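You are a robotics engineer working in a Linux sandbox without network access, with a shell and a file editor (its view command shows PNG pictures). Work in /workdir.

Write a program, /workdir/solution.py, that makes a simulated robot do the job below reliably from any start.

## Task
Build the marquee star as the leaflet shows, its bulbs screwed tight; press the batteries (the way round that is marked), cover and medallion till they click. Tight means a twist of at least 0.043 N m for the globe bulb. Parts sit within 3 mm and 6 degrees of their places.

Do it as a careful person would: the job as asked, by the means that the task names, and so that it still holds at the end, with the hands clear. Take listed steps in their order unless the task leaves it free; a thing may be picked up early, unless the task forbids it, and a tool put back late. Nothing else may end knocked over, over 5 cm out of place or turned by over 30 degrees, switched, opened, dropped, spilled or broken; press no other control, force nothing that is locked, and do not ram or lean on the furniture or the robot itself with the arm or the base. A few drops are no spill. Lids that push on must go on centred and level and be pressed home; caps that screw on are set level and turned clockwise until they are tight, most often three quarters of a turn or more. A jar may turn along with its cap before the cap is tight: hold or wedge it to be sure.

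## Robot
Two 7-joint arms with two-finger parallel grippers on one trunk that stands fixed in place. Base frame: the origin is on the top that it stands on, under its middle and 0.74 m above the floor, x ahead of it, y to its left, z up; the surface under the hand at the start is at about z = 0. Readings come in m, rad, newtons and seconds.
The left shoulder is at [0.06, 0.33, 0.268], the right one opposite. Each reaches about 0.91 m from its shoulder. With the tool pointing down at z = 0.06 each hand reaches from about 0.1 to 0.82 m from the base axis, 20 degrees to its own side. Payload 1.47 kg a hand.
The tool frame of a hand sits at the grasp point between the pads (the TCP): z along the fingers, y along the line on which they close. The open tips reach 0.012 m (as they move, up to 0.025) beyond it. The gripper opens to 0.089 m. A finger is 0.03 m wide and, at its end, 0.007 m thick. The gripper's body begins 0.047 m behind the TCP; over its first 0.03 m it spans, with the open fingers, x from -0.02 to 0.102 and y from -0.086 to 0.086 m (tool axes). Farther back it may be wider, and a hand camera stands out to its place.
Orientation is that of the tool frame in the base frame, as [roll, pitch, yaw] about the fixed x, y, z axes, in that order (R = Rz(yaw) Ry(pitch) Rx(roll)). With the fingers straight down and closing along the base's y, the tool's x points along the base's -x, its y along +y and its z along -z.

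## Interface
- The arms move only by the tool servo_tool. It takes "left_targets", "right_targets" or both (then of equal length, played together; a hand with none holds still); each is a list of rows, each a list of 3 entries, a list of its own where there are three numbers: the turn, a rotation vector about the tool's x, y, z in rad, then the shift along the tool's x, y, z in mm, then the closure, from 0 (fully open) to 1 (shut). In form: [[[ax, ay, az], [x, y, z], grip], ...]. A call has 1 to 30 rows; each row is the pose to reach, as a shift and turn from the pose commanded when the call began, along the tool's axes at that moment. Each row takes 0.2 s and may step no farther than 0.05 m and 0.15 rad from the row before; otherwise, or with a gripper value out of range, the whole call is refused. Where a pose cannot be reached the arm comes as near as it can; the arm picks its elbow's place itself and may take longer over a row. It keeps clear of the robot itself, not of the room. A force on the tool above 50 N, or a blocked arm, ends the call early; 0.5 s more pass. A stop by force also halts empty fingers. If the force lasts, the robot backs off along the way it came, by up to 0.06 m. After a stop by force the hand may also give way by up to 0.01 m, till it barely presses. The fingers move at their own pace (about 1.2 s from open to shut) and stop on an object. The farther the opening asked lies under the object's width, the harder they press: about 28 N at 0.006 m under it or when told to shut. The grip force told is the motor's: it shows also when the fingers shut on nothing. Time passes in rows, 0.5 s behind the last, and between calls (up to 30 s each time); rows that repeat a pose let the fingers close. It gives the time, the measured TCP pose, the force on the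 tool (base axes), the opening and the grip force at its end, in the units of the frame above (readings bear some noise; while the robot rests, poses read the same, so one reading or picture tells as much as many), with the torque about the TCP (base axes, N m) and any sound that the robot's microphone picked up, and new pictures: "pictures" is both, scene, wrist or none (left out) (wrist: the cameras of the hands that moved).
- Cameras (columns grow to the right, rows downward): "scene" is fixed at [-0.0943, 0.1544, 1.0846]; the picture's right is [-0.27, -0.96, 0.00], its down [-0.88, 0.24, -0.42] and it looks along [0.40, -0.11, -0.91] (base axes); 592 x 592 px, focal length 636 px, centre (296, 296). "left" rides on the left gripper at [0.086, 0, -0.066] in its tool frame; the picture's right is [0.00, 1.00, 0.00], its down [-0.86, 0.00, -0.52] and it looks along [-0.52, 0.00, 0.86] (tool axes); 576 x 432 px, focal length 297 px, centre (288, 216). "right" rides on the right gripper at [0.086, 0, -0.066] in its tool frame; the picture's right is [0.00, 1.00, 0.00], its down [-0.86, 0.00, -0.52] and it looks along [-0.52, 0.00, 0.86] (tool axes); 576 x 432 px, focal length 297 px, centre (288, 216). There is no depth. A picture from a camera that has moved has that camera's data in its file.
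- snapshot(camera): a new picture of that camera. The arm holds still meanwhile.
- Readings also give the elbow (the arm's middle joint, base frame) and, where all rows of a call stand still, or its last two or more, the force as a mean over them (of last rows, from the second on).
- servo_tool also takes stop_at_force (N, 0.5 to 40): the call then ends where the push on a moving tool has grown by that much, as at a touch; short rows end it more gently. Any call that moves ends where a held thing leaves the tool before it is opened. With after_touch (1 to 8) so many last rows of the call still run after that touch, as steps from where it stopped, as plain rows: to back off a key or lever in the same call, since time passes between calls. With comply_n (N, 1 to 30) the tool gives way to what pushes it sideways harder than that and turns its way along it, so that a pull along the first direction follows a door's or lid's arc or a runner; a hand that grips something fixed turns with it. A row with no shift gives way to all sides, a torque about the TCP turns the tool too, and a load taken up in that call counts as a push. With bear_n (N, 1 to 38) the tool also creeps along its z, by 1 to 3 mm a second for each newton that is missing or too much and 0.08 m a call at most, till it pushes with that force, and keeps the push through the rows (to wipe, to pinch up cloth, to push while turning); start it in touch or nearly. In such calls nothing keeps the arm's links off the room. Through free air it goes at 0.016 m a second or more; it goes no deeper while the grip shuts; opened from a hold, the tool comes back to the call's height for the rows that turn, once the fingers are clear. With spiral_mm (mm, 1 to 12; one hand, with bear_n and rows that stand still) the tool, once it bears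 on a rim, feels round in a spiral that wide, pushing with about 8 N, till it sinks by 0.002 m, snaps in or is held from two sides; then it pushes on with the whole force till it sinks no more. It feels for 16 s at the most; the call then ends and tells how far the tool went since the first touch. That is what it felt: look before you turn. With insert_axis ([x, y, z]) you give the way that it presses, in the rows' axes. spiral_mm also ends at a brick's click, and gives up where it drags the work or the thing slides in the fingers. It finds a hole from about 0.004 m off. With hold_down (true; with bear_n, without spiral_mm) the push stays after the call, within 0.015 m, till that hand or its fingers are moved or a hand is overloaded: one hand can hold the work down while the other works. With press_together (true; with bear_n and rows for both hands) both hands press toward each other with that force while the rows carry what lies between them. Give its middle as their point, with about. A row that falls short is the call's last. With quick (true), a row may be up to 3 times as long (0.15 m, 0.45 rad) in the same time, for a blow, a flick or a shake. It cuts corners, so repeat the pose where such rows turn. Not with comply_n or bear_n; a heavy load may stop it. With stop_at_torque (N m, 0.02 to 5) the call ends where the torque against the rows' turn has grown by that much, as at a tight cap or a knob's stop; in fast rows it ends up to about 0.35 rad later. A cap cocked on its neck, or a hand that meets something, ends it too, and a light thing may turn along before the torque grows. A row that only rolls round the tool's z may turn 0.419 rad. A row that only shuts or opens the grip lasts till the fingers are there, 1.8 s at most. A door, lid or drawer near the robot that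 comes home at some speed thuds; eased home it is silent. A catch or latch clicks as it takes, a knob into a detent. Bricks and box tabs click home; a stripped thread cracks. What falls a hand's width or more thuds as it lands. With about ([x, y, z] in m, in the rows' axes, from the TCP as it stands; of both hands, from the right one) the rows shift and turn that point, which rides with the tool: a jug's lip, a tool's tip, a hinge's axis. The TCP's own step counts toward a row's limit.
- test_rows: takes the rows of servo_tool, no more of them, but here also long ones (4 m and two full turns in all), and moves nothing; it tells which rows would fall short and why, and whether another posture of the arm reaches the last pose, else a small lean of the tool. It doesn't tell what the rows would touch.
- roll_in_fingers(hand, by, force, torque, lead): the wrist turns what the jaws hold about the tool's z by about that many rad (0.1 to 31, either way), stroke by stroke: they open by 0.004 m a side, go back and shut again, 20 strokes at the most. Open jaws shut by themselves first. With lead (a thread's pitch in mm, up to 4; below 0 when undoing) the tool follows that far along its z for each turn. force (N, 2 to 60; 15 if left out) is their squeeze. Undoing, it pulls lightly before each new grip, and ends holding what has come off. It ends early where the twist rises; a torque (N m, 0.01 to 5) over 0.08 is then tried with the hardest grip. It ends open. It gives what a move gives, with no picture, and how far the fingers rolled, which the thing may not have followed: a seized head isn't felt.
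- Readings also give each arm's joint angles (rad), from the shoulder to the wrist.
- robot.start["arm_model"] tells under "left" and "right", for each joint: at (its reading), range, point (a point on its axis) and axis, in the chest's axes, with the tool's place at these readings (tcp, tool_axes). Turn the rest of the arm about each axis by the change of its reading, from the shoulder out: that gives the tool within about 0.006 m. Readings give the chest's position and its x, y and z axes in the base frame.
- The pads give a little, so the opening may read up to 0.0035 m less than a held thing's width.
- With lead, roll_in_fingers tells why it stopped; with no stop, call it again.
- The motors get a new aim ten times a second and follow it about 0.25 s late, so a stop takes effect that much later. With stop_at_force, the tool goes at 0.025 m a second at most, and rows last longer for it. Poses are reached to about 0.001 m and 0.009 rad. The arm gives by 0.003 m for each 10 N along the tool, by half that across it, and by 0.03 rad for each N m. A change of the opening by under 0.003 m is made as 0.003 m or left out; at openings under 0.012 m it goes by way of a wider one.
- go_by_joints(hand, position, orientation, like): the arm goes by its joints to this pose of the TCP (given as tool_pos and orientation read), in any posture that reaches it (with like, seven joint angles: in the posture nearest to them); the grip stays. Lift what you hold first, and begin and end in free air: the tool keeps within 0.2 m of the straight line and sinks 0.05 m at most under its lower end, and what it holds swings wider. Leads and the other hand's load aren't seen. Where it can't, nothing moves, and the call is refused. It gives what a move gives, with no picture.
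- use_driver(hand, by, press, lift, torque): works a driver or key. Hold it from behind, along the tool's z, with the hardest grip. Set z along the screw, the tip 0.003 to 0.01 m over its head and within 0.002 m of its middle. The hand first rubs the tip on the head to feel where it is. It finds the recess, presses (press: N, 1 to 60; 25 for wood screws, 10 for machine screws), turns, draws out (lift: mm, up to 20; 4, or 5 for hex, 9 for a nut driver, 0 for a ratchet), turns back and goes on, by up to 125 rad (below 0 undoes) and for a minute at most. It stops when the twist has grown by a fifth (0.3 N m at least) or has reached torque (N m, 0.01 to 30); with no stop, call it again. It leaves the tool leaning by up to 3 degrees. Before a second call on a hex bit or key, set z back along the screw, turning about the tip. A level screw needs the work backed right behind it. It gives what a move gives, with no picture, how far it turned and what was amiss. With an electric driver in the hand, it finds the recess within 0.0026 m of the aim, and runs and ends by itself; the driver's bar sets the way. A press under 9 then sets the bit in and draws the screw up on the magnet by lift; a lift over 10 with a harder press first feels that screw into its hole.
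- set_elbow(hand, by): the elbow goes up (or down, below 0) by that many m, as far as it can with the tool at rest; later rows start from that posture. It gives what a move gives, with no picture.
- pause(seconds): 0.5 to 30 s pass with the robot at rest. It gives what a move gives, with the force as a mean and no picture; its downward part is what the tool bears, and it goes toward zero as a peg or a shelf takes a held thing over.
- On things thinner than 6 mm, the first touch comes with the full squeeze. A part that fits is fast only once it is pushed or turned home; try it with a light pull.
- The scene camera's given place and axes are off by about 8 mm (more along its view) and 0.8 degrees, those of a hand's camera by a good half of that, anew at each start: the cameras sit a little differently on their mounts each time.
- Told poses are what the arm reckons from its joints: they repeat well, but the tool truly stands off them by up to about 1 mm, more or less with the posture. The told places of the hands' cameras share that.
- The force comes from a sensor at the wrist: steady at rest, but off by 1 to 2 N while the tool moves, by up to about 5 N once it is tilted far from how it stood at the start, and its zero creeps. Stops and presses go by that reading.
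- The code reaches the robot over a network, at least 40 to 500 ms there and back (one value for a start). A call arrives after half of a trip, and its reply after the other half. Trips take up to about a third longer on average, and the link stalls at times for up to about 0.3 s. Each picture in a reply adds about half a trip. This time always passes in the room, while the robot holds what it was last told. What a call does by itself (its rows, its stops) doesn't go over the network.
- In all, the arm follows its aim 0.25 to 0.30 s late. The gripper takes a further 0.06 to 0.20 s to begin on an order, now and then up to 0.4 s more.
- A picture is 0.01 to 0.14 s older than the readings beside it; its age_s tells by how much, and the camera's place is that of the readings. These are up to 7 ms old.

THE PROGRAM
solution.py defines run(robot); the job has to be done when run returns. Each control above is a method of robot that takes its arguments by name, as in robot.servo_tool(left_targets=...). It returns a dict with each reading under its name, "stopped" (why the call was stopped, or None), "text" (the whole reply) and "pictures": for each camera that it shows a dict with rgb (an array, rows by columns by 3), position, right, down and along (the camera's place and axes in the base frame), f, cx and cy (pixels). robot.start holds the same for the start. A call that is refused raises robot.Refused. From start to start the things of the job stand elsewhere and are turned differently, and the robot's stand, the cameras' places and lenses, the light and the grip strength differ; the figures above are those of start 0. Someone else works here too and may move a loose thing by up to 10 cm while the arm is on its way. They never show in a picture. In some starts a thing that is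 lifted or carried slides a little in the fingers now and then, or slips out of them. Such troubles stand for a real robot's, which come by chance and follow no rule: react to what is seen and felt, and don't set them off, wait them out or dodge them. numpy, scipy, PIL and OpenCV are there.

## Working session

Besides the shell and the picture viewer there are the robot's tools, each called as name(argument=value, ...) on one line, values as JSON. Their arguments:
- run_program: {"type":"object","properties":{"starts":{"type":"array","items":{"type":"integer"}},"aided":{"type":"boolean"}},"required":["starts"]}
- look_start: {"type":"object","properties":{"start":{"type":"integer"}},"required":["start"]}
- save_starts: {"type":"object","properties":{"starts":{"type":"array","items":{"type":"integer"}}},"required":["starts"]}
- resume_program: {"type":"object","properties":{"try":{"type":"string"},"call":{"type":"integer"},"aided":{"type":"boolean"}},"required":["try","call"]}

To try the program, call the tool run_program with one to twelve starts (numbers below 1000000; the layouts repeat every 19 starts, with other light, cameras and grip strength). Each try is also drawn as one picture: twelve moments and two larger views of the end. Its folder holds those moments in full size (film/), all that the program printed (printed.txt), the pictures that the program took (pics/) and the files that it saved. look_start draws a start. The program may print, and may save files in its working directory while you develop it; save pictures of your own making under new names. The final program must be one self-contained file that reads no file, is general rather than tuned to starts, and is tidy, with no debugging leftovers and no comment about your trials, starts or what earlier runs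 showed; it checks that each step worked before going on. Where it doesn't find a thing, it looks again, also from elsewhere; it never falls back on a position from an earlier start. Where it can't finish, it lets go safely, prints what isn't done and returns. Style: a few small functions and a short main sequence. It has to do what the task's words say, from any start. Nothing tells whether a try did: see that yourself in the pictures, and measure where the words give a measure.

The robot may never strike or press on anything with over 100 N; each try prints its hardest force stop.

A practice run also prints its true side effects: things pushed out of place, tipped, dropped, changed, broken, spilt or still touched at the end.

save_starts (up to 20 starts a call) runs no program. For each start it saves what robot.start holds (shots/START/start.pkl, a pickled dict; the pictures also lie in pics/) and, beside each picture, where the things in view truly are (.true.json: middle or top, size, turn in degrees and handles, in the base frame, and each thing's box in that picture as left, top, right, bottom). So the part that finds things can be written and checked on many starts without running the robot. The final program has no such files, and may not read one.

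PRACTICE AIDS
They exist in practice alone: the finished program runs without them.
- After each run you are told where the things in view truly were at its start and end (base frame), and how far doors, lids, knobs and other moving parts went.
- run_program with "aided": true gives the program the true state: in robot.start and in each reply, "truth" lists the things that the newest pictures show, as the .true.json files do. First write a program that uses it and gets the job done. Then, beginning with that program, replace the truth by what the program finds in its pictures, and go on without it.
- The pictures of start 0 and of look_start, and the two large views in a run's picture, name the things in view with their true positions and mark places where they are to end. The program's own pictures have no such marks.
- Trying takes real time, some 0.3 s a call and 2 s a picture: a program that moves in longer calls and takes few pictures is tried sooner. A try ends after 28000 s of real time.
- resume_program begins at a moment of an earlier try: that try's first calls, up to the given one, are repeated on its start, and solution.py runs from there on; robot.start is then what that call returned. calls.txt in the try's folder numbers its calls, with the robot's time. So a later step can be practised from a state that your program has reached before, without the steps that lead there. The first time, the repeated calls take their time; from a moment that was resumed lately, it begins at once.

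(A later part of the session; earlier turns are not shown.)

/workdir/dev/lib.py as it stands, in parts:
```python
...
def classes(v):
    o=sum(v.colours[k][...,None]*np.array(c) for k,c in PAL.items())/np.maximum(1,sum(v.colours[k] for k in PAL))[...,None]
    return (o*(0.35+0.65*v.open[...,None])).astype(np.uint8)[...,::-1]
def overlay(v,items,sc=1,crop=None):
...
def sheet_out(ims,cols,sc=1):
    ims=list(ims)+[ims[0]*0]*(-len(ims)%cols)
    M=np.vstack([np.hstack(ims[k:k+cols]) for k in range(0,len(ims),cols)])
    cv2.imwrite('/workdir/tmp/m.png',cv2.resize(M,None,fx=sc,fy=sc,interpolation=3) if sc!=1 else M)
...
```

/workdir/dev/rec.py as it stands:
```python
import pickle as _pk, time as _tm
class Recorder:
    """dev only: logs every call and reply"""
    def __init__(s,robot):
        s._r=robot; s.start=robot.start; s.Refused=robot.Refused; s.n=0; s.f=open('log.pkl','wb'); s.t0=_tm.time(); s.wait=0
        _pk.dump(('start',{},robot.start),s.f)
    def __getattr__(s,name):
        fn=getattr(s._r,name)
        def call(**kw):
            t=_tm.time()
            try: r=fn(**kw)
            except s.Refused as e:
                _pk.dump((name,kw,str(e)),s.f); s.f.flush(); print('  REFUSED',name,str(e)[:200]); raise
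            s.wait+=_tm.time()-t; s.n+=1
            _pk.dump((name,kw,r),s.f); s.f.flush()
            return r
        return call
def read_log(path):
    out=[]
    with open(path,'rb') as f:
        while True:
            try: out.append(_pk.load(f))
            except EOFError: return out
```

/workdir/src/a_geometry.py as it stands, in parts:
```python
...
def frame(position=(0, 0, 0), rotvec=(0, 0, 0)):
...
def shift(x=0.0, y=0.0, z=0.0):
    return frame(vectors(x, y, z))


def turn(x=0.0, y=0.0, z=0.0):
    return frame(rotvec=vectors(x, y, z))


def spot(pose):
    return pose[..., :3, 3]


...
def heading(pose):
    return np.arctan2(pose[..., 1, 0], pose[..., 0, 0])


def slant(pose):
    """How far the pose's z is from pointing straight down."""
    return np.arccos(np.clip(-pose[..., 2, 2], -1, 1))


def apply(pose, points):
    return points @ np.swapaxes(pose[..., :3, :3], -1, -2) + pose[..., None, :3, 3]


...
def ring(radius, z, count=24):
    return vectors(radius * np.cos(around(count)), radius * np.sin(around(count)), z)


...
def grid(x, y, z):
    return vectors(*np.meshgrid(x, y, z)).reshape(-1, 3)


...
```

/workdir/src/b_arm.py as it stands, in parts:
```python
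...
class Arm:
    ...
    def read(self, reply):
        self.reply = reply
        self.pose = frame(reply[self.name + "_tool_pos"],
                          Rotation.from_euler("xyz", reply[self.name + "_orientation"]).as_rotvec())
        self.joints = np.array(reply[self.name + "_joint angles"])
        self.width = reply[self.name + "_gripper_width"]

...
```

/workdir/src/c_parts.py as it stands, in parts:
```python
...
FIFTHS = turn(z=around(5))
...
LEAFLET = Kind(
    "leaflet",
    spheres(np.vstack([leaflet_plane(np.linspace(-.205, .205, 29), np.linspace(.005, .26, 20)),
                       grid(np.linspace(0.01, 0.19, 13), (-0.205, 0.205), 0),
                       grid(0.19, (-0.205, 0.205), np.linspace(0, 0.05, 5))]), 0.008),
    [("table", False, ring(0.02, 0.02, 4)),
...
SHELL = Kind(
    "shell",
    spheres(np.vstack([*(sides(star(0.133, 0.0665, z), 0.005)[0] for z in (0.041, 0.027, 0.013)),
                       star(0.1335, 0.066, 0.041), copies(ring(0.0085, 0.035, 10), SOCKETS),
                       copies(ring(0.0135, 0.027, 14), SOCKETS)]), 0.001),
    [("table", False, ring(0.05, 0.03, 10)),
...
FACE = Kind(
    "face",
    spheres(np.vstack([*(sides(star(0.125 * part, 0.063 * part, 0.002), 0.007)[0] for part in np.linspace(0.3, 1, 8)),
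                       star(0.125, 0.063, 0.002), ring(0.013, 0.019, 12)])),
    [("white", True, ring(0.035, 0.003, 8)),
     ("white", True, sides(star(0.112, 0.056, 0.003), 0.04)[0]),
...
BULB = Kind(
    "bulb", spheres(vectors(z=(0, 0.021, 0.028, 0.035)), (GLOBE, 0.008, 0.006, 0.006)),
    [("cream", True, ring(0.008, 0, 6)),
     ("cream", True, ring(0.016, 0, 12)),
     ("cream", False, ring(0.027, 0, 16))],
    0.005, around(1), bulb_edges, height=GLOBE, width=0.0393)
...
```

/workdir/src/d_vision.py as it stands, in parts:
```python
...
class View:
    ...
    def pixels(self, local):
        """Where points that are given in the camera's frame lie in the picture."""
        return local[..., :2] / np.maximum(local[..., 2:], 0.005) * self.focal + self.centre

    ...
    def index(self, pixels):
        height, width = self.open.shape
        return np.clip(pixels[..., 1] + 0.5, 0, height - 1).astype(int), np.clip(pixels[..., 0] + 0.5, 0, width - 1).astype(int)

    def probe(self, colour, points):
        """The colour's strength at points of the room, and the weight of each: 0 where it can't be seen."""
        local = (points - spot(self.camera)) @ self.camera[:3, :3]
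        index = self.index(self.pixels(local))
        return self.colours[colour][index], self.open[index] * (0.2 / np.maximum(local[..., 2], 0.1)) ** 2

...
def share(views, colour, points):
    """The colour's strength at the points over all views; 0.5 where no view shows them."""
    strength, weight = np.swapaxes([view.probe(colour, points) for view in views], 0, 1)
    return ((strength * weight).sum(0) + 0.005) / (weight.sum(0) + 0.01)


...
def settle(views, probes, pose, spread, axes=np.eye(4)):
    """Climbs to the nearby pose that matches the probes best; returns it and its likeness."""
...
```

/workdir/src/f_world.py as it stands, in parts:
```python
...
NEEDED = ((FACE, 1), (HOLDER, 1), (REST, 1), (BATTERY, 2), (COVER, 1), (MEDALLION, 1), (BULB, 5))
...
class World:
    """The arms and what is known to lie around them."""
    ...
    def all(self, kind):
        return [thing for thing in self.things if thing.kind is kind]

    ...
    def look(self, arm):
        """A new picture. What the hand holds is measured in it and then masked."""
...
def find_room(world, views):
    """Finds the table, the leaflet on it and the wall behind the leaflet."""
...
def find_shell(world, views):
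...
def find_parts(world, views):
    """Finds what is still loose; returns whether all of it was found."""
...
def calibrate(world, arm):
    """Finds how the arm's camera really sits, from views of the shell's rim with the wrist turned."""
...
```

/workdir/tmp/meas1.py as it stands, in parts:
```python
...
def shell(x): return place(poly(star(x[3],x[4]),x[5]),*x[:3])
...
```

run_program(starts=[0,1,2,3,4,5,6,7,12,13], aided=true)

```text
start 0: the program ran to its end; ended at 135 s after 69 calls; force stops 0; side effects: none; picture: runs/009_start0/film.png
truly, at the start (base frame, m): star shell middle [0.345, 0.17, 0.021], turned -90.0 degrees; star face middle [0.335, 0.465, 0.01], turned -175.0 degrees; battery middle [0.171, -0.027, 0.011], turned -110.0 degrees; battery middle [0.215, -0.043, 0.011], turned 70.0 degrees; battery cover middle [0.249, -0.186, 0.008], turned 22.0 degrees; globe bulb middle [0.477, -0.29, 0.016], turned -126.0 degrees; globe bulb middle [0.108, -0.165, 0.016], turned -127.0 degrees; globe bulb middle [0.29, -0.367, 0.016], turned -95.0 degrees; globe bulb middle [0.381, 0.025, 0.022], turned 111.0 degrees; globe bulb middle [0.175, -0.326, 0.016], turned -114.0 degrees; medallion middle [0.597, -0.133, 0.013], turned 59.0 degrees; leaflet middle [0.632, 0.203, 0.133], turned -83.0 degrees; bulb holder middle [0.382, -0.105, 0.01], turned -90.0 degrees; battery rest middle [0.193, -0.035, 0.004], turned -110.0 degrees
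truly, at the end (base frame, m): star shell middle [0.345, 0.17, 0.021], turned -90.0 degrees; star face middle [0.335, 0.465, 0.01], turned -175.0 degrees; battery middle [0.171, -0.027, 0.011], turned -110.0 degrees; battery middle [0.215, -0.043, 0.011], turned 70.0 degrees; battery cover middle [0.249, -0.186, 0.008], turned 22.0 degrees; globe bulb middle [0.477, -0.29, 0.016], turned -126.0 degrees; globe bulb middle [0.108, -0.165, 0.016], turned -127.0 degrees; globe bulb middle [0.29, -0.367, 0.016], turned -95.0 degrees; globe bulb middle [0.381, 0.025, 0.022], turned 111.0 degrees; globe bulb middle [0.175, -0.326, 0.016], turned -114.0 degrees; medallion middle [0.597, -0.133, 0.013], turned 59.0 degrees; battery rest middle [0.193, -0.035, 0.004], turned -110.0 degrees; bulb holder middle [0.382, -0.105, 0.01], turned -90.0 degrees
real 160 127.7

start 1: the program ran to its end; ended at 131 s after 65 calls; force stops 0; side effects: none; picture: runs/009_start1/film.png
truly, at the start (base frame, m): star shell middle [0.296, -0.151, 0.021], turned -91.0 degrees; star face middle [0.213, 0.129, 0.01], turned -97.0 degrees; battery middle [0.218, -0.355, 0.011], turned -88.0 degrees; battery middle [0.264, -0.353, 0.011], turned 92.0 degrees; battery cover middle [0.207, -0.472, 0.008], turned -132.0 degrees; globe bulb middle [0.498, -0.33, 0.016], turned -107.0 degrees; globe bulb middle [0.214, -0.641, 0.016], turned -72.0 degrees; globe bulb middle [0.522, -0.465, 0.016], turned 122.0 degrees; globe bulb middle [0.412, -0.372, 0.036], turned -90.0 degrees; globe bulb middle [0.517, -0.41, 0.016], turned -157.0 degrees; medallion middle [0.324, -0.552, 0.013], turned 28.0 degrees; leaflet middle [0.555, -0.021, 0.133], turned -87.0 degrees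; bulb holder middle [0.382, -0.405, 0.01], turned -90.0 degrees; battery rest middle [0.241, -0.354, 0.004], turned -88.0 degrees; zero-shaped numeral middle [0.25, -1.057, 0.008], turned -85.0 degrees
truly, at the end (base frame, m): star shell middle [0.296, -0.151, 0.021], turned -91.0 degrees; star face middle [0.213, 0.129, 0.01], turned -97.0 degrees; battery middle [0.218, -0.355, 0.011], turned -88.0 degrees; battery middle [0.264, -0.353, 0.011], turned 92.0 degrees; battery cover middle [0.207, -0.472, 0.008], turned -132.0 degrees; globe bulb middle [0.498, -0.33, 0.016], turned -107.0 degrees; globe bulb middle [0.522, -0.465, 0.016], turned 122.0 degrees; globe bulb middle [0.412, -0.372, 0.036], turned -90.0 degrees; globe bulb middle [0.517, -0.41, 0.016], turned -157.0 degrees; medallion middle [0.324, -0.552, 0.013], turned 28.0 degrees; leaflet middle [0.555, -0.021, 0.133], turned -87.0 degrees
real 159 124.4

start 2: the program ran to its end; ended at 117 s after 67 calls; force stops 0; side effects: none; picture: runs/009_start2/film.png
truly, at the start (base frame, m): star shell middle [0.292, 0.251, 0.021], turned 9.0 degrees; star face middle [0.233, 0.551, 0.01], turned -164.0 degrees; battery middle [0.178, 0.024, 0.011], turned -81.0 degrees; battery middle [0.223, 0.031, 0.011], turned 99.0 degrees; battery cover middle [0.204, -0.095, 0.008], turned -33.0 degrees; globe bulb middle [0.211, -0.189, 0.016], turned -31.0 degrees; globe bulb middle [0.027, 0.133, 0.016], turned 129.0 degrees; globe bulb middle [0.322, -0.278, 0.016], turned 3.0 degrees; globe bulb middle [0.445, -0.11, 0.016], turned -74.0 degrees; globe bulb middle [0.083, -0.183, 0.016], turned 95.0 degrees; medallion middle [0.098, -0.11, 0.013], turned 156.0 degrees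; bulb holder middle [0.332, -0.055, 0.01], turned -90.0 degrees; leaflet middle [0.588, 0.318, 0.133], turned -88.0 degrees; battery rest middle [0.201, 0.028, 0.004], turned -81.0 degrees
truly, at the end (base frame, m): star shell middle [0.292, 0.251, 0.021], turned 9.0 degrees; star face middle [0.233, 0.551, 0.01], turned -164.0 degrees; battery middle [0.178, 0.024, 0.011], turned -81.0 degrees; battery middle [0.223, 0.031, 0.011], turned 99.0 degrees; battery cover middle [0.204, -0.095, 0.008], turned -33.0 degrees; globe bulb middle [0.211, -0.189, 0.016], turned -31.0 degrees; globe bulb middle [0.027, 0.133, 0.016], turned 129.0 degrees; globe bulb middle [0.322, -0.278, 0.016], turned 3.0 degrees; globe bulb middle [0.445, -0.11, 0.016], turned -74.0 degrees; globe bulb middle [0.083, -0.183, 0.016], turned 95.0 degrees; medallion middle [0.098, -0.11, 0.013], turned 156.0 degrees; battery rest middle [0.201, 0.028, 0.004], turned -81.0 degrees; bulb holder middle [0.332, -0.055, 0.01], turned -90.0 degrees
real 143 110.2

start 3: the program ran to its end; ended at 111 s after 61 calls; force stops 0; side effects: none; picture: runs/009_start3/film.png
truly, at the start (base frame, m): star shell middle [0.521, 0.087, 0.021], turned -77.0 degrees; star face middle [0.826, -0.015, 0.01], turned 0.0 degrees; battery middle [0.271, 0.076, 0.011], turned 177.0 degrees; battery middle [0.268, 0.03, 0.011], turned -3.0 degrees; battery cover middle [0.148, 0.173, 0.008], turned -80.0 degrees; globe bulb middle [0.031, 0.118, 0.016], turned -120.0 degrees; globe bulb middle [0.324, 0.187, 0.016], turned -87.0 degrees; globe bulb middle [0.192, 0.001, 0.022], turned 94.0 degrees; globe bulb middle [0.441, -0.111, 0.016], turned 178.0 degrees; globe bulb middle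 [0.279, -0.214, 0.016], turned -74.0 degrees; medallion middle [0.188, -0.239, 0.013], turned 67.0 degrees; leaflet middle [0.581, -0.303, 0.133], turned -176.0 degrees; battery rest middle [0.27, 0.053, 0.004], turned 177.0 degrees; bulb holder middle [0.182, -0.074, 0.01], turned 176.0 degrees
truly, at the end (base frame, m): star shell middle [0.521, 0.087, 0.021], turned -77.0 degrees; star face middle [0.826, -0.015, 0.01], turned 0.0 degrees; battery middle [0.271, 0.076, 0.011], turned 177.0 degrees; battery middle [0.268, 0.03, 0.011], turned -3.0 degrees; battery cover middle [0.148, 0.173, 0.008], turned -80.0 degrees; globe bulb middle [0.031, 0.118, 0.016], turned -120.0 degrees; globe bulb middle [0.324, 0.187, 0.016], turned -87.0 degrees; globe bulb middle [0.192, 0.001, 0.022], turned 94.0 degrees; globe bulb middle [0.441, -0.111, 0.016], turned 178.0 degrees; globe bulb middle [0.279, -0.214, 0.016], turned -74.0 degrees; medallion middle [0.188, -0.239, 0.013], turned 67.0 degrees; battery rest middle [0.27, 0.053, 0.004], turned 177.0 degrees; bulb holder middle [0.182, -0.074, 0.01], turned 176.0 degrees
real 147 104.9

start 4: the program ran to its end; ended at 141 s after 68 calls; force stops 0; side effects: none; picture: runs/009_start4/film.png
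truly, at the start (base frame, m): star shell middle [0.197, 0.135, 0.021], turned 177.0 degrees; star face middle [0.314, 0.448, 0.01], turned -72.0 degrees; battery middle [0.146, -0.045, 0.011], turned -100.0 degrees; battery middle [0.191, -0.053, 0.011], turned 80.0 degrees; battery cover middle [0.144, -0.162, 0.008], turned -57.0 degrees; globe bulb middle [0.375, 0.048, 0.016], turned 115.0 degrees; globe bulb middle [0.495, -0.269, 0.016], turned -87.0 degrees; globe bulb middle [0.167, -0.283, 0.016], turned 150.0 degrees; globe bulb middle [0.245, -0.076, 0.016], turned 140.0 degrees; globe bulb middle [0.406, -0.338, 0.016], turned 146.0 degrees; medallion middle [0.019, -0.184, 0.013], turned 90.0 degrees; leaflet middle [0.589, 0.049, 0.133], turned -94.0 degrees; bulb holder middle [0.332, -0.155, 0.01], turned -90.0 degrees; battery rest middle [0.168, -0.049, 0.004], turned -100.0 degrees
truly, at the end (base frame, m): star shell middle [0.197, 0.135, 0.021], turned 177.0 degrees; star face middle [0.314, 0.448, 0.01], turned -72.0 degrees; battery middle [0.146, -0.045, 0.011], turned -100.0 degrees; battery middle [0.191, -0.053, 0.011], turned 80.0 degrees; battery cover middle [0.144, -0.162, 0.008], turned -57.0 degrees; globe bulb middle [0.375, 0.048, 0.016], turned 115.0 degrees; globe bulb middle [0.495, -0.269, 0.016], turned -87.0 degrees; globe bulb middle [0.167, -0.283, 0.016], turned 150.0 degrees; globe bulb middle [0.245, -0.076, 0.016], turned 140.0 degrees; globe bulb middle [0.406, -0.338, 0.016], turned 146.0 degrees; medallion middle [0.019, -0.184, 0.013], turned 90.0 degrees; battery rest middle [0.168, -0.049, 0.004], turned -100.0 degrees; bulb holder middle [0.332, -0.155, 0.01], turned -90.0 degrees; leaflet middle [0.589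, 0.049, 0.133], turned -94.0 degrees
real 158 132.6

start 5: the program ran to its end; ended at 120 s after 67 calls; force stops 0; side effects: none; picture: runs/009_start5/film.png
truly, at the start (base frame, m): star shell middle [0.307, 0.229, 0.021], turned -105.0 degrees; star face middle [0.26, 0.598, 0.01], turned -114.0 degrees; battery middle [0.176, -0.024, 0.011], turned -57.0 degrees; battery middle [0.214, 0.002, 0.011], turned 123.0 degrees; battery cover middle [0.057, 0.195, 0.008], turned -103.0 degrees; globe bulb middle [0.337, -0.308, 0.016], turned 17.0 degrees; globe bulb middle [0.431, -0.124, 0.016], turned -134.0 degrees; globe bulb middle [0.456, -0.205, 0.016], turned 63.0 degrees; globe bulb middle [0.192, -0.236, 0.016], turned -85.0 degrees; globe bulb middle [0.108, -0.124, 0.016], turned -158.0 degrees; medallion middle [0.087, -0.009, 0.013], turned -12.0 degrees; leaflet middle [0.582, 0.245, 0.133], turned -87.0 degrees; bulb holder middle [0.332, -0.055, 0.01], turned -90.0 degrees; battery rest middle [0.195, -0.011, 0.004], turned -57.0 degrees
truly, at the end (base frame, m): star shell middle [0.307, 0.229, 0.021], turned -105.0 degrees; star face middle [0.26, 0.598, 0.01], turned -114.0 degrees; battery middle [0.176, -0.024, 0.011], turned -57.0 degrees; battery middle [0.214, 0.002, 0.011], turned 123.0 degrees; battery cover middle [0.057, 0.195, 0.008], turned -103.0 degrees; globe bulb middle [0.337, -0.308, 0.016], turned 17.0 degrees; globe bulb middle [0.431, -0.124, 0.016], turned -134.0 degrees; globe bulb middle [0.456, -0.205, 0.016], turned 63.0 degrees; globe bulb middle [0.192, -0.236, 0.016], turned -85.0 degrees; globe bulb middle [0.108, -0.124, 0.016], turned -158.0 degrees; medallion middle [0.087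, -0.009, 0.013], turned -12.0 degrees; battery rest middle [0.195, -0.011, 0.004], turned -57.0 degrees; bulb holder middle [0.332, -0.055, 0.01], turned -90.0 degrees
real 150 113.7

start 6: the program ran to its end; ended at 117 s after 63 calls; force stops 0; side effects: none; picture: runs/009_start6/film.png
truly, at the start (base frame, m): star shell middle [0.348, 0.161, 0.021], turned -90.0 degrees; star face middle [0.291, 0.487, 0.01], turned -176.0 degrees; battery middle [0.163, -0.042, 0.011], turned -95.0 degrees; battery middle [0.209, -0.046, 0.011], turned 85.0 degrees; battery cover middle [0.155, 0.156, 0.008], turned -123.0 degrees; globe bulb middle [0.352, -0.273, 0.017], turned -172.0 degrees; globe bulb middle [0.145, 0.046, 0.016], turned -64.0 degrees; globe bulb middle [0.491, -0.168, 0.016], turned -179.0 degrees; globe bulb middle [0.497, 0.022, 0.017], turned -99.0 degrees; globe bulb middle [0.139, -0.154, 0.016], turned 176.0 degrees; medallion middle [0.531, -0.099, 0.013], turned -16.0 degrees; bulb holder middle [0.382, -0.105, 0.01], turned -90.0 degrees; leaflet middle [0.636, 0.267, 0.133], turned -92.0 degrees; battery rest middle [0.186, -0.044, 0.004], turned -95.0 degrees
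truly, at the end (base frame, m): star shell middle [0.348, 0.161, 0.021], turned -90.0 degrees; star face middle [0.291, 0.487, 0.01], turned -176.0 degrees; battery middle [0.163, -0.042, 0.011], turned -95.0 degrees; battery middle [0.209, -0.046, 0.011], turned 85.0 degrees; battery cover middle [0.155, 0.156, 0.008], turned -123.0 degrees; globe bulb middle [0.352, -0.273, 0.017], turned -172.0 degrees; globe bulb middle [0.145, 0.046, 0.016], turned -64.0 degrees; globe bulb middle [0.491, -0.168, 0.016], turned -179.0 degrees; globe bulb middle [0.497, 0.022, 0.017], turned -99.0 degrees; globe bulb middle [0.139, -0.154, 0.016], turned 176.0 degrees; medallion middle [0.531, -0.099, 0.013], turned -16.0 degrees; battery rest middle [0.186, -0.044, 0.004], turned -95.0 degrees; bulb holder middle [0.382, -0.105, 0.01], turned -90.0 degrees
real 147 110.7

start 7: the program ran to its end; ended at 122 s after 69 calls; force stops 0; side effects: none; picture: runs/009_start7/film.png
truly, at the start (base frame, m): star shell middle [0.357, 0.241, 0.021], turned -87.0 degrees; star face middle [0.236, 0.533, 0.01], turned 1.0 degrees; battery middle [0.242, 0.055, 0.011], turned -95.0 degrees; battery middle [0.288, 0.051, 0.011], turned 85.0 degrees; battery cover middle [0.098, 0.056, 0.008], turned -24.0 degrees; globe bulb middle [0.137, 0.185, 0.016], turned -90.0 degrees; globe bulb middle [0.242, -0.072, 0.016], turned -10.0 degrees; globe bulb middle [0.294, -0.228, 0.016], turned -54.0 degrees; globe bulb middle [0.537, -0.046, 0.016], turned -11.0 degrees; globe bulb middle [0.098, -0.074, 0.016], turned 73.0 degrees; medallion middle [0.382, -0.272, 0.013], turned -123.0 degrees; leaflet middle [0.63, 0.23, 0.133], turned -85.0 degrees; bulb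 holder middle [0.382, -0.055, 0.01], turned -90.0 degrees; battery rest middle [0.265, 0.053, 0.004], turned -95.0 degrees
truly, at the end (base frame, m): star shell middle [0.357, 0.241, 0.021], turned -87.0 degrees; star face middle [0.236, 0.533, 0.01], turned 1.0 degrees; battery middle [0.242, 0.055, 0.011], turned -95.0 degrees; battery middle [0.288, 0.051, 0.011], turned 85.0 degrees; battery cover middle [0.098, 0.056, 0.008], turned -24.0 degrees; globe bulb middle [0.137, 0.185, 0.016], turned -90.0 degrees; globe bulb middle [0.242, -0.072, 0.016], turned -10.0 degrees; globe bulb middle [0.294, -0.228, 0.016], turned -54.0 degrees; globe bulb middle [0.537, -0.046, 0.016], turned -11.0 degrees; globe bulb middle [0.098, -0.074, 0.016], turned 73.0 degrees; medallion middle [0.382, -0.272, 0.013], turned -123.0 degrees; battery rest middle [0.265, 0.053, 0.004], turned -95.0 degrees; bulb holder middle [0.382, -0.055, 0.01], turned -90.0 degrees
real 159 114.3

start 12: the program ran to its end; ended at 147 s after 67 calls; force stops 0; side effects: none; picture: runs/009_start12/film.png
truly, at the start (base frame, m): star shell middle [0.345, 0.151, 0.021], turned -88.0 degrees; star face middle [0.298, 0.502, 0.01], turned 84.0 degrees; battery middle [0.098, 0.036, 0.011], turned -74.0 degrees; battery middle [0.142, 0.048, 0.011], turned 106.0 degrees; battery cover middle [0.457, -0.294, 0.008], turned -81.0 degrees; globe bulb middle [0.115, 0.204, 0.016], turned -157.0 degrees; globe bulb middle [0.225, -0.328, 0.016], turned 147.0 degrees; globe bulb middle [0.225, -0.224, 0.016], turned -20.0 degrees; globe bulb middle [0.234, -0.16, 0.016], turned -110.0 degrees; globe bulb middle [0.132, -0.137, 0.016], turned -95.0 degrees; medallion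 middle [0.101, -0.204, 0.013], turned 5.0 degrees; leaflet middle [0.598, 0.142, 0.133], turned -92.0 degrees; bulb holder middle [0.382, -0.105, 0.01], turned -90.0 degrees; battery rest middle [0.12, 0.042, 0.004], turned -74.0 degrees
truly, at the end (base frame, m): star shell middle [0.345, 0.151, 0.021], turned -88.0 degrees; star face middle [0.298, 0.502, 0.01], turned 84.0 degrees; battery middle [0.098, 0.036, 0.011], turned -74.0 degrees; battery middle [0.142, 0.048, 0.011], turned 106.0 degrees; battery cover middle [0.457, -0.294, 0.008], turned -81.0 degrees; globe bulb middle [0.115, 0.204, 0.016], turned -157.0 degrees; globe bulb middle [0.225, -0.328, 0.016], turned 147.0 degrees; globe bulb middle [0.225, -0.224, 0.016], turned -20.0 degrees; globe bulb middle [0.234, -0.16, 0.016], turned -110.0 degrees; globe bulb middle [0.132, -0.137, 0.016], turned -95.0 degrees; medallion middle [0.101, -0.204, 0.013], turned 5.0 degrees; battery rest middle [0.12, 0.042, 0.004], turned -74.0 degrees; bulb holder middle [0.382, -0.105, 0.01], turned -90.0 degrees
real 174 139.1

start 13: the program ran to its end; ended at 146 s after 71 calls; force stops 0; side effects: none; picture: runs/009_start13/film.png
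truly, at the start (base frame, m): star shell middle [0.288, 0.239, 0.021], turned -87.0 degrees; star face middle [0.118, 0.561, 0.01], turned -124.0 degrees; battery middle [0.169, 0.041, 0.011], turned -111.0 degrees; battery cover middle [0.512, -0.098, 0.008], turned 62.0 degrees; globe bulb middle [0.267, -0.183, 0.016], turned 63.0 degrees; globe bulb middle [0.082, 0.204, 0.016], turned 22.0 degrees; globe bulb middle [0.464, -0.234, 0.016], turned -126.0 degrees; globe bulb middle [0.2, -0.243, 0.016], turned 58.0 degrees; medallion middle [0.16, -0.064, 0.013], turned -124.0 degrees; leaflet middle [0.565, 0.247, 0.133], turned -79.0 degrees; bulb holder middle [0.332, -0.055, 0.01], turned -90.0 degrees; battery rest middle [0.19, 0.033, 0.004], turned -111.0 degrees
truly, at the end (base frame, m): star shell middle [0.288, 0.239, 0.021], turned -87.0 degrees; star face middle [0.118, 0.561, 0.01], turned -124.0 degrees; battery middle [0.169, 0.041, 0.011], turned -111.0 degrees; battery middle [0.212, 0.024, 0.011], turned 69.0 degrees; battery cover middle [0.512, -0.098, 0.008], turned 62.0 degrees; globe bulb middle [0.267, -0.183, 0.016], turned 63.0 degrees; globe bulb middle [0.082, 0.204, 0.016], turned 22.0 degrees; globe bulb middle [0.464, -0.234, 0.016], turned -126.0 degrees; globe bulb middle [0.2, -0.243, 0.016], turned 58.0 degrees; globe bulb middle [-0.018, -0.116, 0.016], turned -130.0 degrees; medallion middle [0.16, -0.064, 0.013], turned -124.0 degrees; battery rest middle [0.19, 0.033, 0.004], turned -111.0 degrees; bulb holder middle [0.332, -0.055, 0.01], turned -90.0 degrees
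real 180 138.6
```

```bash
cd /workdir && cat > dev/replay.py <<'E'
NAMES={'shell':'star shell','face':'star face','holder':'bulb holder','battery rest':'battery rest','battery':'battery','cover':'battery cover','medallion':'medallion','bulb':'globe bulb','leaflet':'leaflet'}
MID={'shell':(0.0129,0,0.021),'bulb':(0,0,0.01),'holder':(0,0,.0095),'cover':(0,0,.008),'medallion':(0,0,.0125),'leaflet':(.092,0,.133),'battery rest':(0,0,.004),'face':(0,0,.0095)}
def err(truth,kind,pose):
    """(xy error mm, z error mm, yaw error deg) against the nearest true thing"""
    c=[t for t in truth if t['name']==NAMES[kind.name]]
    if not c: return (np.nan,)*3
    poses=pose@FIFTHS@shift(x=0.012) if kind is FACE else pose[None]
    P=spot(poses@frame(MID.get(kind.name,(0,0,0))))
    D=cdist(P[:,:2],np.array([t['centre'][:2] for t in c])); i,j=np.unravel_index(D.argmin(),D.shape); t=c[j]
    h=np.degrees(heading(pose))
    wrap=lambda a,m:(a+m/2)%m-m/2
    if kind is BULB: y=wrap(np.degrees(np.arctan2(pose[1,2],pose[0,2]))-t['yaw']-180,360) if t['tilt']>10 else 0; return 1000*D[i,j],1000*(P[i,2]-t['centre'][2]),y,np.degrees(slant(pose))-t['tilt']
    y={'shell':wrap(h-t['yaw']-90,360),'face':wrap(h-t['yaw']-90,72),'holder':wrap(h-t['yaw'],360),'cover':wrap(h-t['yaw'],180),'medallion':0,'leaflet':wrap(h-t['yaw']-90,360),'battery rest':wrap(h-t['yaw'],180)}.get(kind.name,wrap(h-t['yaw'],360))
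    return 1000*D[i,j],1000*(P[i,2]-t['centre'][2]),y
def fmt(e): return '/'.join('%.0f'%x for x in e)
class Replay:
    class Refused(Exception): pass
    def __init__(s,run):
        L=read_log(run+'/log.pkl'); s.start=L[0][2]; s.shots=[]; T={}; state=s.start
        for name,kw,rep in L:
            if isinstance(rep,str): continue
            for t in rep.get('truth',[]): T[(t['name'],tuple(t['centre']))]=t
            if 'left_tool_pos' in rep: state=rep
            if name=='snapshot': s.shots.append((state,kw['camera'],rep))
        s.truth=list(T.values()); s.k=0
    def snapshot(s,camera):
        state,cam,rep=s.shots[s.k]; s.k+=1; assert cam==camera,(cam,camera)
        for a in s.world.arms: a.read(state)
        return rep
E
cat > tmp/t4.py <<'E'
exec(open('/workdir/dev/lib.py').read()); exec(open('/workdir/dev/replay.py').read())
travel=vantage=lambda *a,**k:None
_fe=fit_edges; last=[0]
def fit_edges(*a,**k):
    r=_fe(*a,**k); last[0]=r[1]; return r
def prep(run):
    r=Replay(run); w=World(r); r.world=w
    views=[w.look(a) for a in w.arms for _ in range(3)]
    find_room(w,views); find_shell(w,views); s=run[-7:]+' wall %.0f'%(w.bounds[1,3]*1000)+' leaf '+fmt(err(r.truth,LEAFLET,w.things[0].pose))
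    for a in reversed(w.arms):
        try: calibrate(w,a); s+=' cal %.2f '%last[0]+fmt(err(r.truth,SHELL,w.shell.pose))
        except Setback as e: s+=' CALFAIL %.2f'%last[0]
    return r,w,views,s
if __name__=='__main__':
  for run in sys.argv[1:]:
    r,w,views,s=prep(run); t=time.time()
    ok=find_parts(w,views); print(s,ok,'%.0fs'%(time.time()-t))
    print('    ',' '.join(th.kind.name[-7:][:4]+' '+fmt(err(r.truth,th.kind,th.pose)) for th in w.things[2:]))
E
export OMP_NUM_THREADS=1 OPENBLAS_NUM_THREADS=1; (python tmp/t4.py runs/009_start{0,1,2,3,4} > tmp/o1 2>&1 & python tmp/t4.py runs/009_start{5,6,7,12,13} > tmp/o2 2>&1; wait); cat tmp/o1 tmp/o2
```

```text
_start0 wall 795 leaf 3/0/1 cal 0.99 0/0/0 cal 0.98 0/0/0 True 10s
     face 1/0/-0 hold 1/-1/-180 ry r 2/0/1 batt 0/-0/-12 batt 1/-0/-5 cove 1/0/-0 dall 1/-1/0 bulb 0/2/-76/7 bulb 0/-0/-154/5 bulb 1/-0/156/0 bulb 1/2/152/3 bulb 1/-0/-156/1
_start1 wall 828 leaf 3/0/0 cal 1.00 1/0/-0 cal 1.00 1/0/-0 True 9s
     face 0/1/-0 hold 1/-3/-180 ry r 2/0/0 batt 1/-1/-3 batt 1/-0/-13 cove 498/-0/72 dall 2/-0/0 bulb 2/-4/160/-0 bulb 5/-4/176/6 bulb 4/-4/154/8 bulb 8/0/0/54 bulb 497/-2/-73/0
_start2 wall 746 leaf 6/-0/-0 cal 1.00 1/0/-0 cal 1.00 1/0/-0 True 9s
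     face 1/-0/-1 hold 1/-1/180 ry r 1/0/3 batt 2/-0/-8 batt 1/-1/-0 cove 3/0/89 dall 1/-1/0 bulb 1/-0/-157/-2 bulb 1/1/157/1 bulb 1/-1/-153/2 bulb 1/2/-162/9 bulb 1/4/172/21
_start3 wall 497 leaf 4/0/-1 cal 1.00 1/-0/-1 cal 1.00 1/-0/-1 True 9s
     face 4/-1/-1 hold 1/-1/179 ry r 2/-0/2 batt 1/0/-7 batt 1/0/-3 cove 7/-0/-89 dall 2/-0/0 bulb 2/-2/163/-6 bulb 1/0/-165/-7 bulb 1/0/162/-2 bulb 1/-1/19/-2 bulb 1/-1/-161/-2
_start4 wall 746 leaf 3/0/0 cal 1.00 0/-0/1 cal 0.96 1/-0/-1 False 8s
     face 3/-1/-1 hold 1/-0/-180 ry r 4/0/0 batt 4/-0/-6 batt 4/-0/-14 cove 1/-0/90 bulb 3/1/-154/-3 bulb 2/5/171/30 bulb 1/-0/156/1 bulb 2/0/163/2 bulb 1/1/160/8
_start5 wall 755 leaf 3/0/1 cal 0.94 1/0/0 cal 1.00 0/-0/-0 True 9s
     face 32/-0/25 hold 1/0/180 ry r 2/0/-0 batt 0/-0/-1 batt 1/0/-1 cove 0/1/0 dall 1/0/0 bulb 2/4/159/-2 bulb 2/-1/-152/1 bulb 1/-2/158/3 bulb 2/4/175/3 bulb 3/6/-173/23
_start6 wall 795 leaf 8/-0/1 cal 1.00 1/-0/-0 cal 1.00 2/-0/-0 True 9s
     face 3/-1/-0 hold 1/-1/-180 ry r 3/0/2 batt 1/0/-6 batt 1/-0/-11 cove 3/-0/90 dall 2/-1/0 bulb 2/0/105/13 bulb 2/0/154/2 bulb 1/1/74/-5 bulb 4/8/-157/28 bulb 2/-1/155/-0
_start7 wall 793 leaf 6/-0/1 cal 1.00 0/0/-0 cal 1.00 1/-0/0 False 10s
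     face 3/0/0 hold 1/-1/-180 ry r 1/-0/1 batt 7/-0/1 batt 1/-1/-0 cove 3/0/1 bulb 4/3/-159/1 bulb 1/-1/160/1 bulb 2/-3/168/-18 bulb 1/0/-154/5 bulb 3/3/-150/19
start12 wall 806 leaf 5/0/2 cal 1.00 1/-0/1 cal 1.00 1/-0/0 False 10s
     face 3/1/-0 hold 0/-2/-180 ry r 1/-0/1 batt 3/-0/-11 batt 2/-1/1 cove 1/-1/0 bulb 2/-3/153/3 bulb 2/-3/-154/1 bulb 3/4/-146/14 bulb 3/9/-152/59 bulb 1/-1/-157/1
start13 wall 746 leaf 6/0/0 cal 1.00 1/0/-1 cal 1.00 1/0/-0 False 8s
     face 33/-1/-35 hold 0/-1/180 ry r 3/0/4 batt 5/-0/-1 batt 1/-0/-10 cove 2/0/1 bulb 2/-3/160/1 bulb 1/-1/-161/2 bulb 1/1/-162/10 bulb 2/1/179/1 bulb 5/6/-177/38
```

```bash
cd /workdir && cat > tmp/t5.py <<'E'
exec(open('/workdir/tmp/t4.py').read().split("if __name__")[0])
KINDS={k.name:k for k,_ in NEEDED}
ims=[]
for arg in sys.argv[1:]:
    st,name=arg.split(':')[:2]; kind=KINDS[name]
    r,w,views,s=prep('runs/009_start'+st)
    t=[t for t in r.truth if t['name']==NAMES[name]][int((arg.split(':')+[0])[2])]
    pose=frame((*t['centre'][:2],kind.height if t['centre'][2]<0.03 else 0.046))@turn(z=np.radians(t['yaw']))
    pose,sc=settle(views,kind.probes,pose,(.004,.004,0,0,0,.5 if kind is FACE else .05))
    print(arg,'%.2f'%sc,[(c,p,round(float(share(views,c,apply(pose,pts)).mean()),2)) for c,p,pts in kind.probes])
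    order=np.argsort([-v.probe('dark',spot(pose))[1] for v in views])[:3]
    for k in order:
        v=views[k]; c=v.pixels(spot(inv(v.camera)@pose)).astype(int).clip(0,(576,432)); h=80 if kind is FACE else 32
        for im in (overlay(v,[]),classes(v)):
            ims.append(cv2.resize(cv2.copyMakeBorder(np.ascontiguousarray(im),h,h,h,h,0)[c[1]:c[1]+2*h,c[0]:c[0]+2*h],(130,130),interpolation=1))
sheet_out(ims,12)
E
export OMP_NUM_THREADS=1 OPENBLAS_NUM_THREADS=1; python tmp/t5.py 1:cover 4:medallion 7:medallion 12:medallion 13:medallion 5:face 13:face 1:bulb:1 1:bulb:3 2:cover
```

```text
1:cover 0.64 [('dark', True, 0.42), ('dark', True, 0.54), ('dark', True, 0.65), ('dark', False, 0.02)]
4:medallion 0.60 [('blue', True, 0.26), ('warm', True, 0.74), ('blue', False, 0.01)]
7:medallion 0.78 [('blue', True, 0.58), ('warm', True, 0.77), ('blue', False, 0.01)]
12:medallion 0.79 [('blue', True, 0.48), ('warm', True, 0.97), ('blue', False, 0.02)]
13:medallion 0.82 [('blue', True, 0.57), ('warm', True, 0.95), ('blue', False, 0.02)]
5:face 0.66 [('white', True, 0.5), ('white', True, 0.69), ('white', False, 0.26), ('white', False, 0.34)]
13:face 0.92 [('white', True, 0.97), ('white', True, 0.88), ('white', False, 0.15), ('white', False, 0.03)]
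1:bulb:1 0.53 [('cream', True, 0.5), ('cream', True, 0.5), ('cream', False, 0.5)]
1:bulb:3 0.94 [('cream', True, 0.99), ('cream', True, 0.99), ('cream', False, 0.16)]
2:cover 0.77 [('dark', True, 0.62), ('dark', True, 0.69), ('dark', True, 0.78), ('dark', False, 0.02)]
```

View /workdir/tmp/m.png

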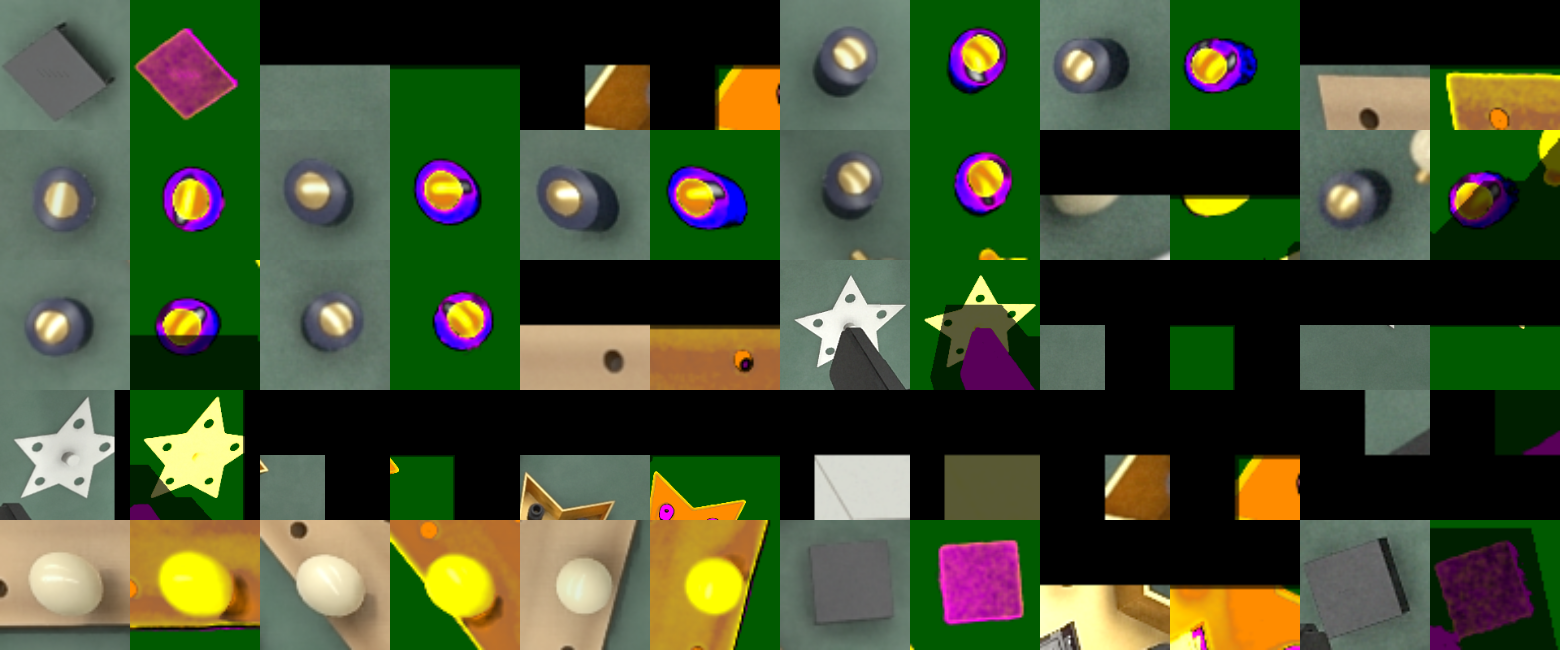

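```bash
cd /workdir && cat > tmp/t6.py <<'E'
exec(open('/workdir/tmp/t4.py').read().split("if __name__")[0])
import collections
S=collections.defaultdict(list); cache={}
for st in (0,1,2,3,4,5,6,7,12,13):
    run='runs/009_start%d'%st
    r,w,views,s=prep(run); cache[st]=[a.mount for a in w.arms]
    views+=[w.look(a) for a in w.arms for _ in range(3) if r.k<len(r.shots) and r.shots[r.k][1]==a.name]
    for t in r.truth:
        P=frame(t['centre'])@turn(z=np.radians(t['yaw']))
        spec={'battery cover':{'cover':ring(.015,.008,8)},'medallion':{'med_top':ring(.0175,.009,12),'med_disc':ring(.006,.012,6)},'battery':{'blue':grid((-.02,-.01,0),(-.005,.005),.003),'red':grid((.013,.02),(-.004,.004),.003)},
              'bulb holder':{'holder':grid((-.08,-.03,.03,.08),(-.045,-.01,0,.01,.045),.009)},'battery rest':{'rest':grid((-.02,0,.02),(-.004,.004),0)},'globe bulb':{'bulb':ring(.004,.004,6)},'star face':{'face':ring(.025,-.007,8)}}.get(t['name'],{})
        if t['name']=='battery rest': spec['table']=ring(.06,0,8)
        for name,pts in spec.items():
            for v in views:
                loc=apply(inv(v.camera)@P,pts); ix=v.index(v.pixels(loc)); ok=v.open[ix]>0
                if ok.all():
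                    c=cv2.GaussianBlur(v.image,(0,0),.7)[ix]; S[name].append(np.median(np.c_[np.log(c[:,0]/c[:,1]),np.log(c[:,2]/c[:,1]),c[:,:2].max(1)],0))
pickle.dump(cache,open('tmp/mounts.pkl','wb'))
np.set_printoptions(precision=2)
for k,v in S.items():
    q=np.percentile(v,(3,15,50,85,97),axis=0).T; print('%-9s'%k,len(v),'u',q[0],'v',q[1],'L',q[2])
E
python tmp/t6.py
```

```text
face      27 u [-0.04 -0.01 -0.    0.01  0.01] v [-0.05 -0.05 -0.05 -0.04 -0.02] L [2.09 2.16 2.26 2.39 2.5 ]
blue      79 u [-0.13 -0.1  -0.06 -0.02  0.03] v [0.17 0.33 0.43 0.49 0.55] L [0.65 0.68 0.76 0.92 1.06]
red       83 u [0.5  0.68 0.81 0.91 0.98] v [-0.14 -0.12 -0.08 -0.03  0.01] L [1.57 1.72 1.86 1.97 2.06]
cover     44 u [-0.02 -0.01 -0.    0.    0.01] v [-0.    0.    0.01  0.01  0.03] L [0.53 0.58 0.7  0.78 0.84]
bulb      260 u [-0.    0.04  0.06  0.07  0.08] v [-0.27 -0.25 -0.24 -0.22 -0.2 ] L [1.81 1.97 2.21 2.37 2.55]
med_top   44 u [-0.11 -0.09 -0.06 -0.04 -0.03] v [0.04 0.14 0.21 0.26 0.29] L [0.51 0.54 0.64 0.72 0.8 ]
med_disc  46 u [0.05 0.09 0.13 0.19 0.21] v [-0.58 -0.57 -0.48 -0.4  -0.29] L [1.5  1.56 2.02 2.28 2.54]
holder    47 u [0.18 0.19 0.21 0.23 0.24] v [-0.36 -0.35 -0.34 -0.3  -0.29] L [1.77 1.81 1.89 2.01 2.03]
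rest      35 u [0.2  0.2  0.22 0.23 0.24] v [-0.32 -0.31 -0.29 -0.28 -0.28] L [1.45 1.5  1.63 1.7  1.72]
table     30 u [-0.26 -0.25 -0.24 -0.23 -0.22] v [-0.16 -0.16 -0.15 -0.14 -0.13] L [0.95 0.98 1.04 1.07 1.1 ]
```

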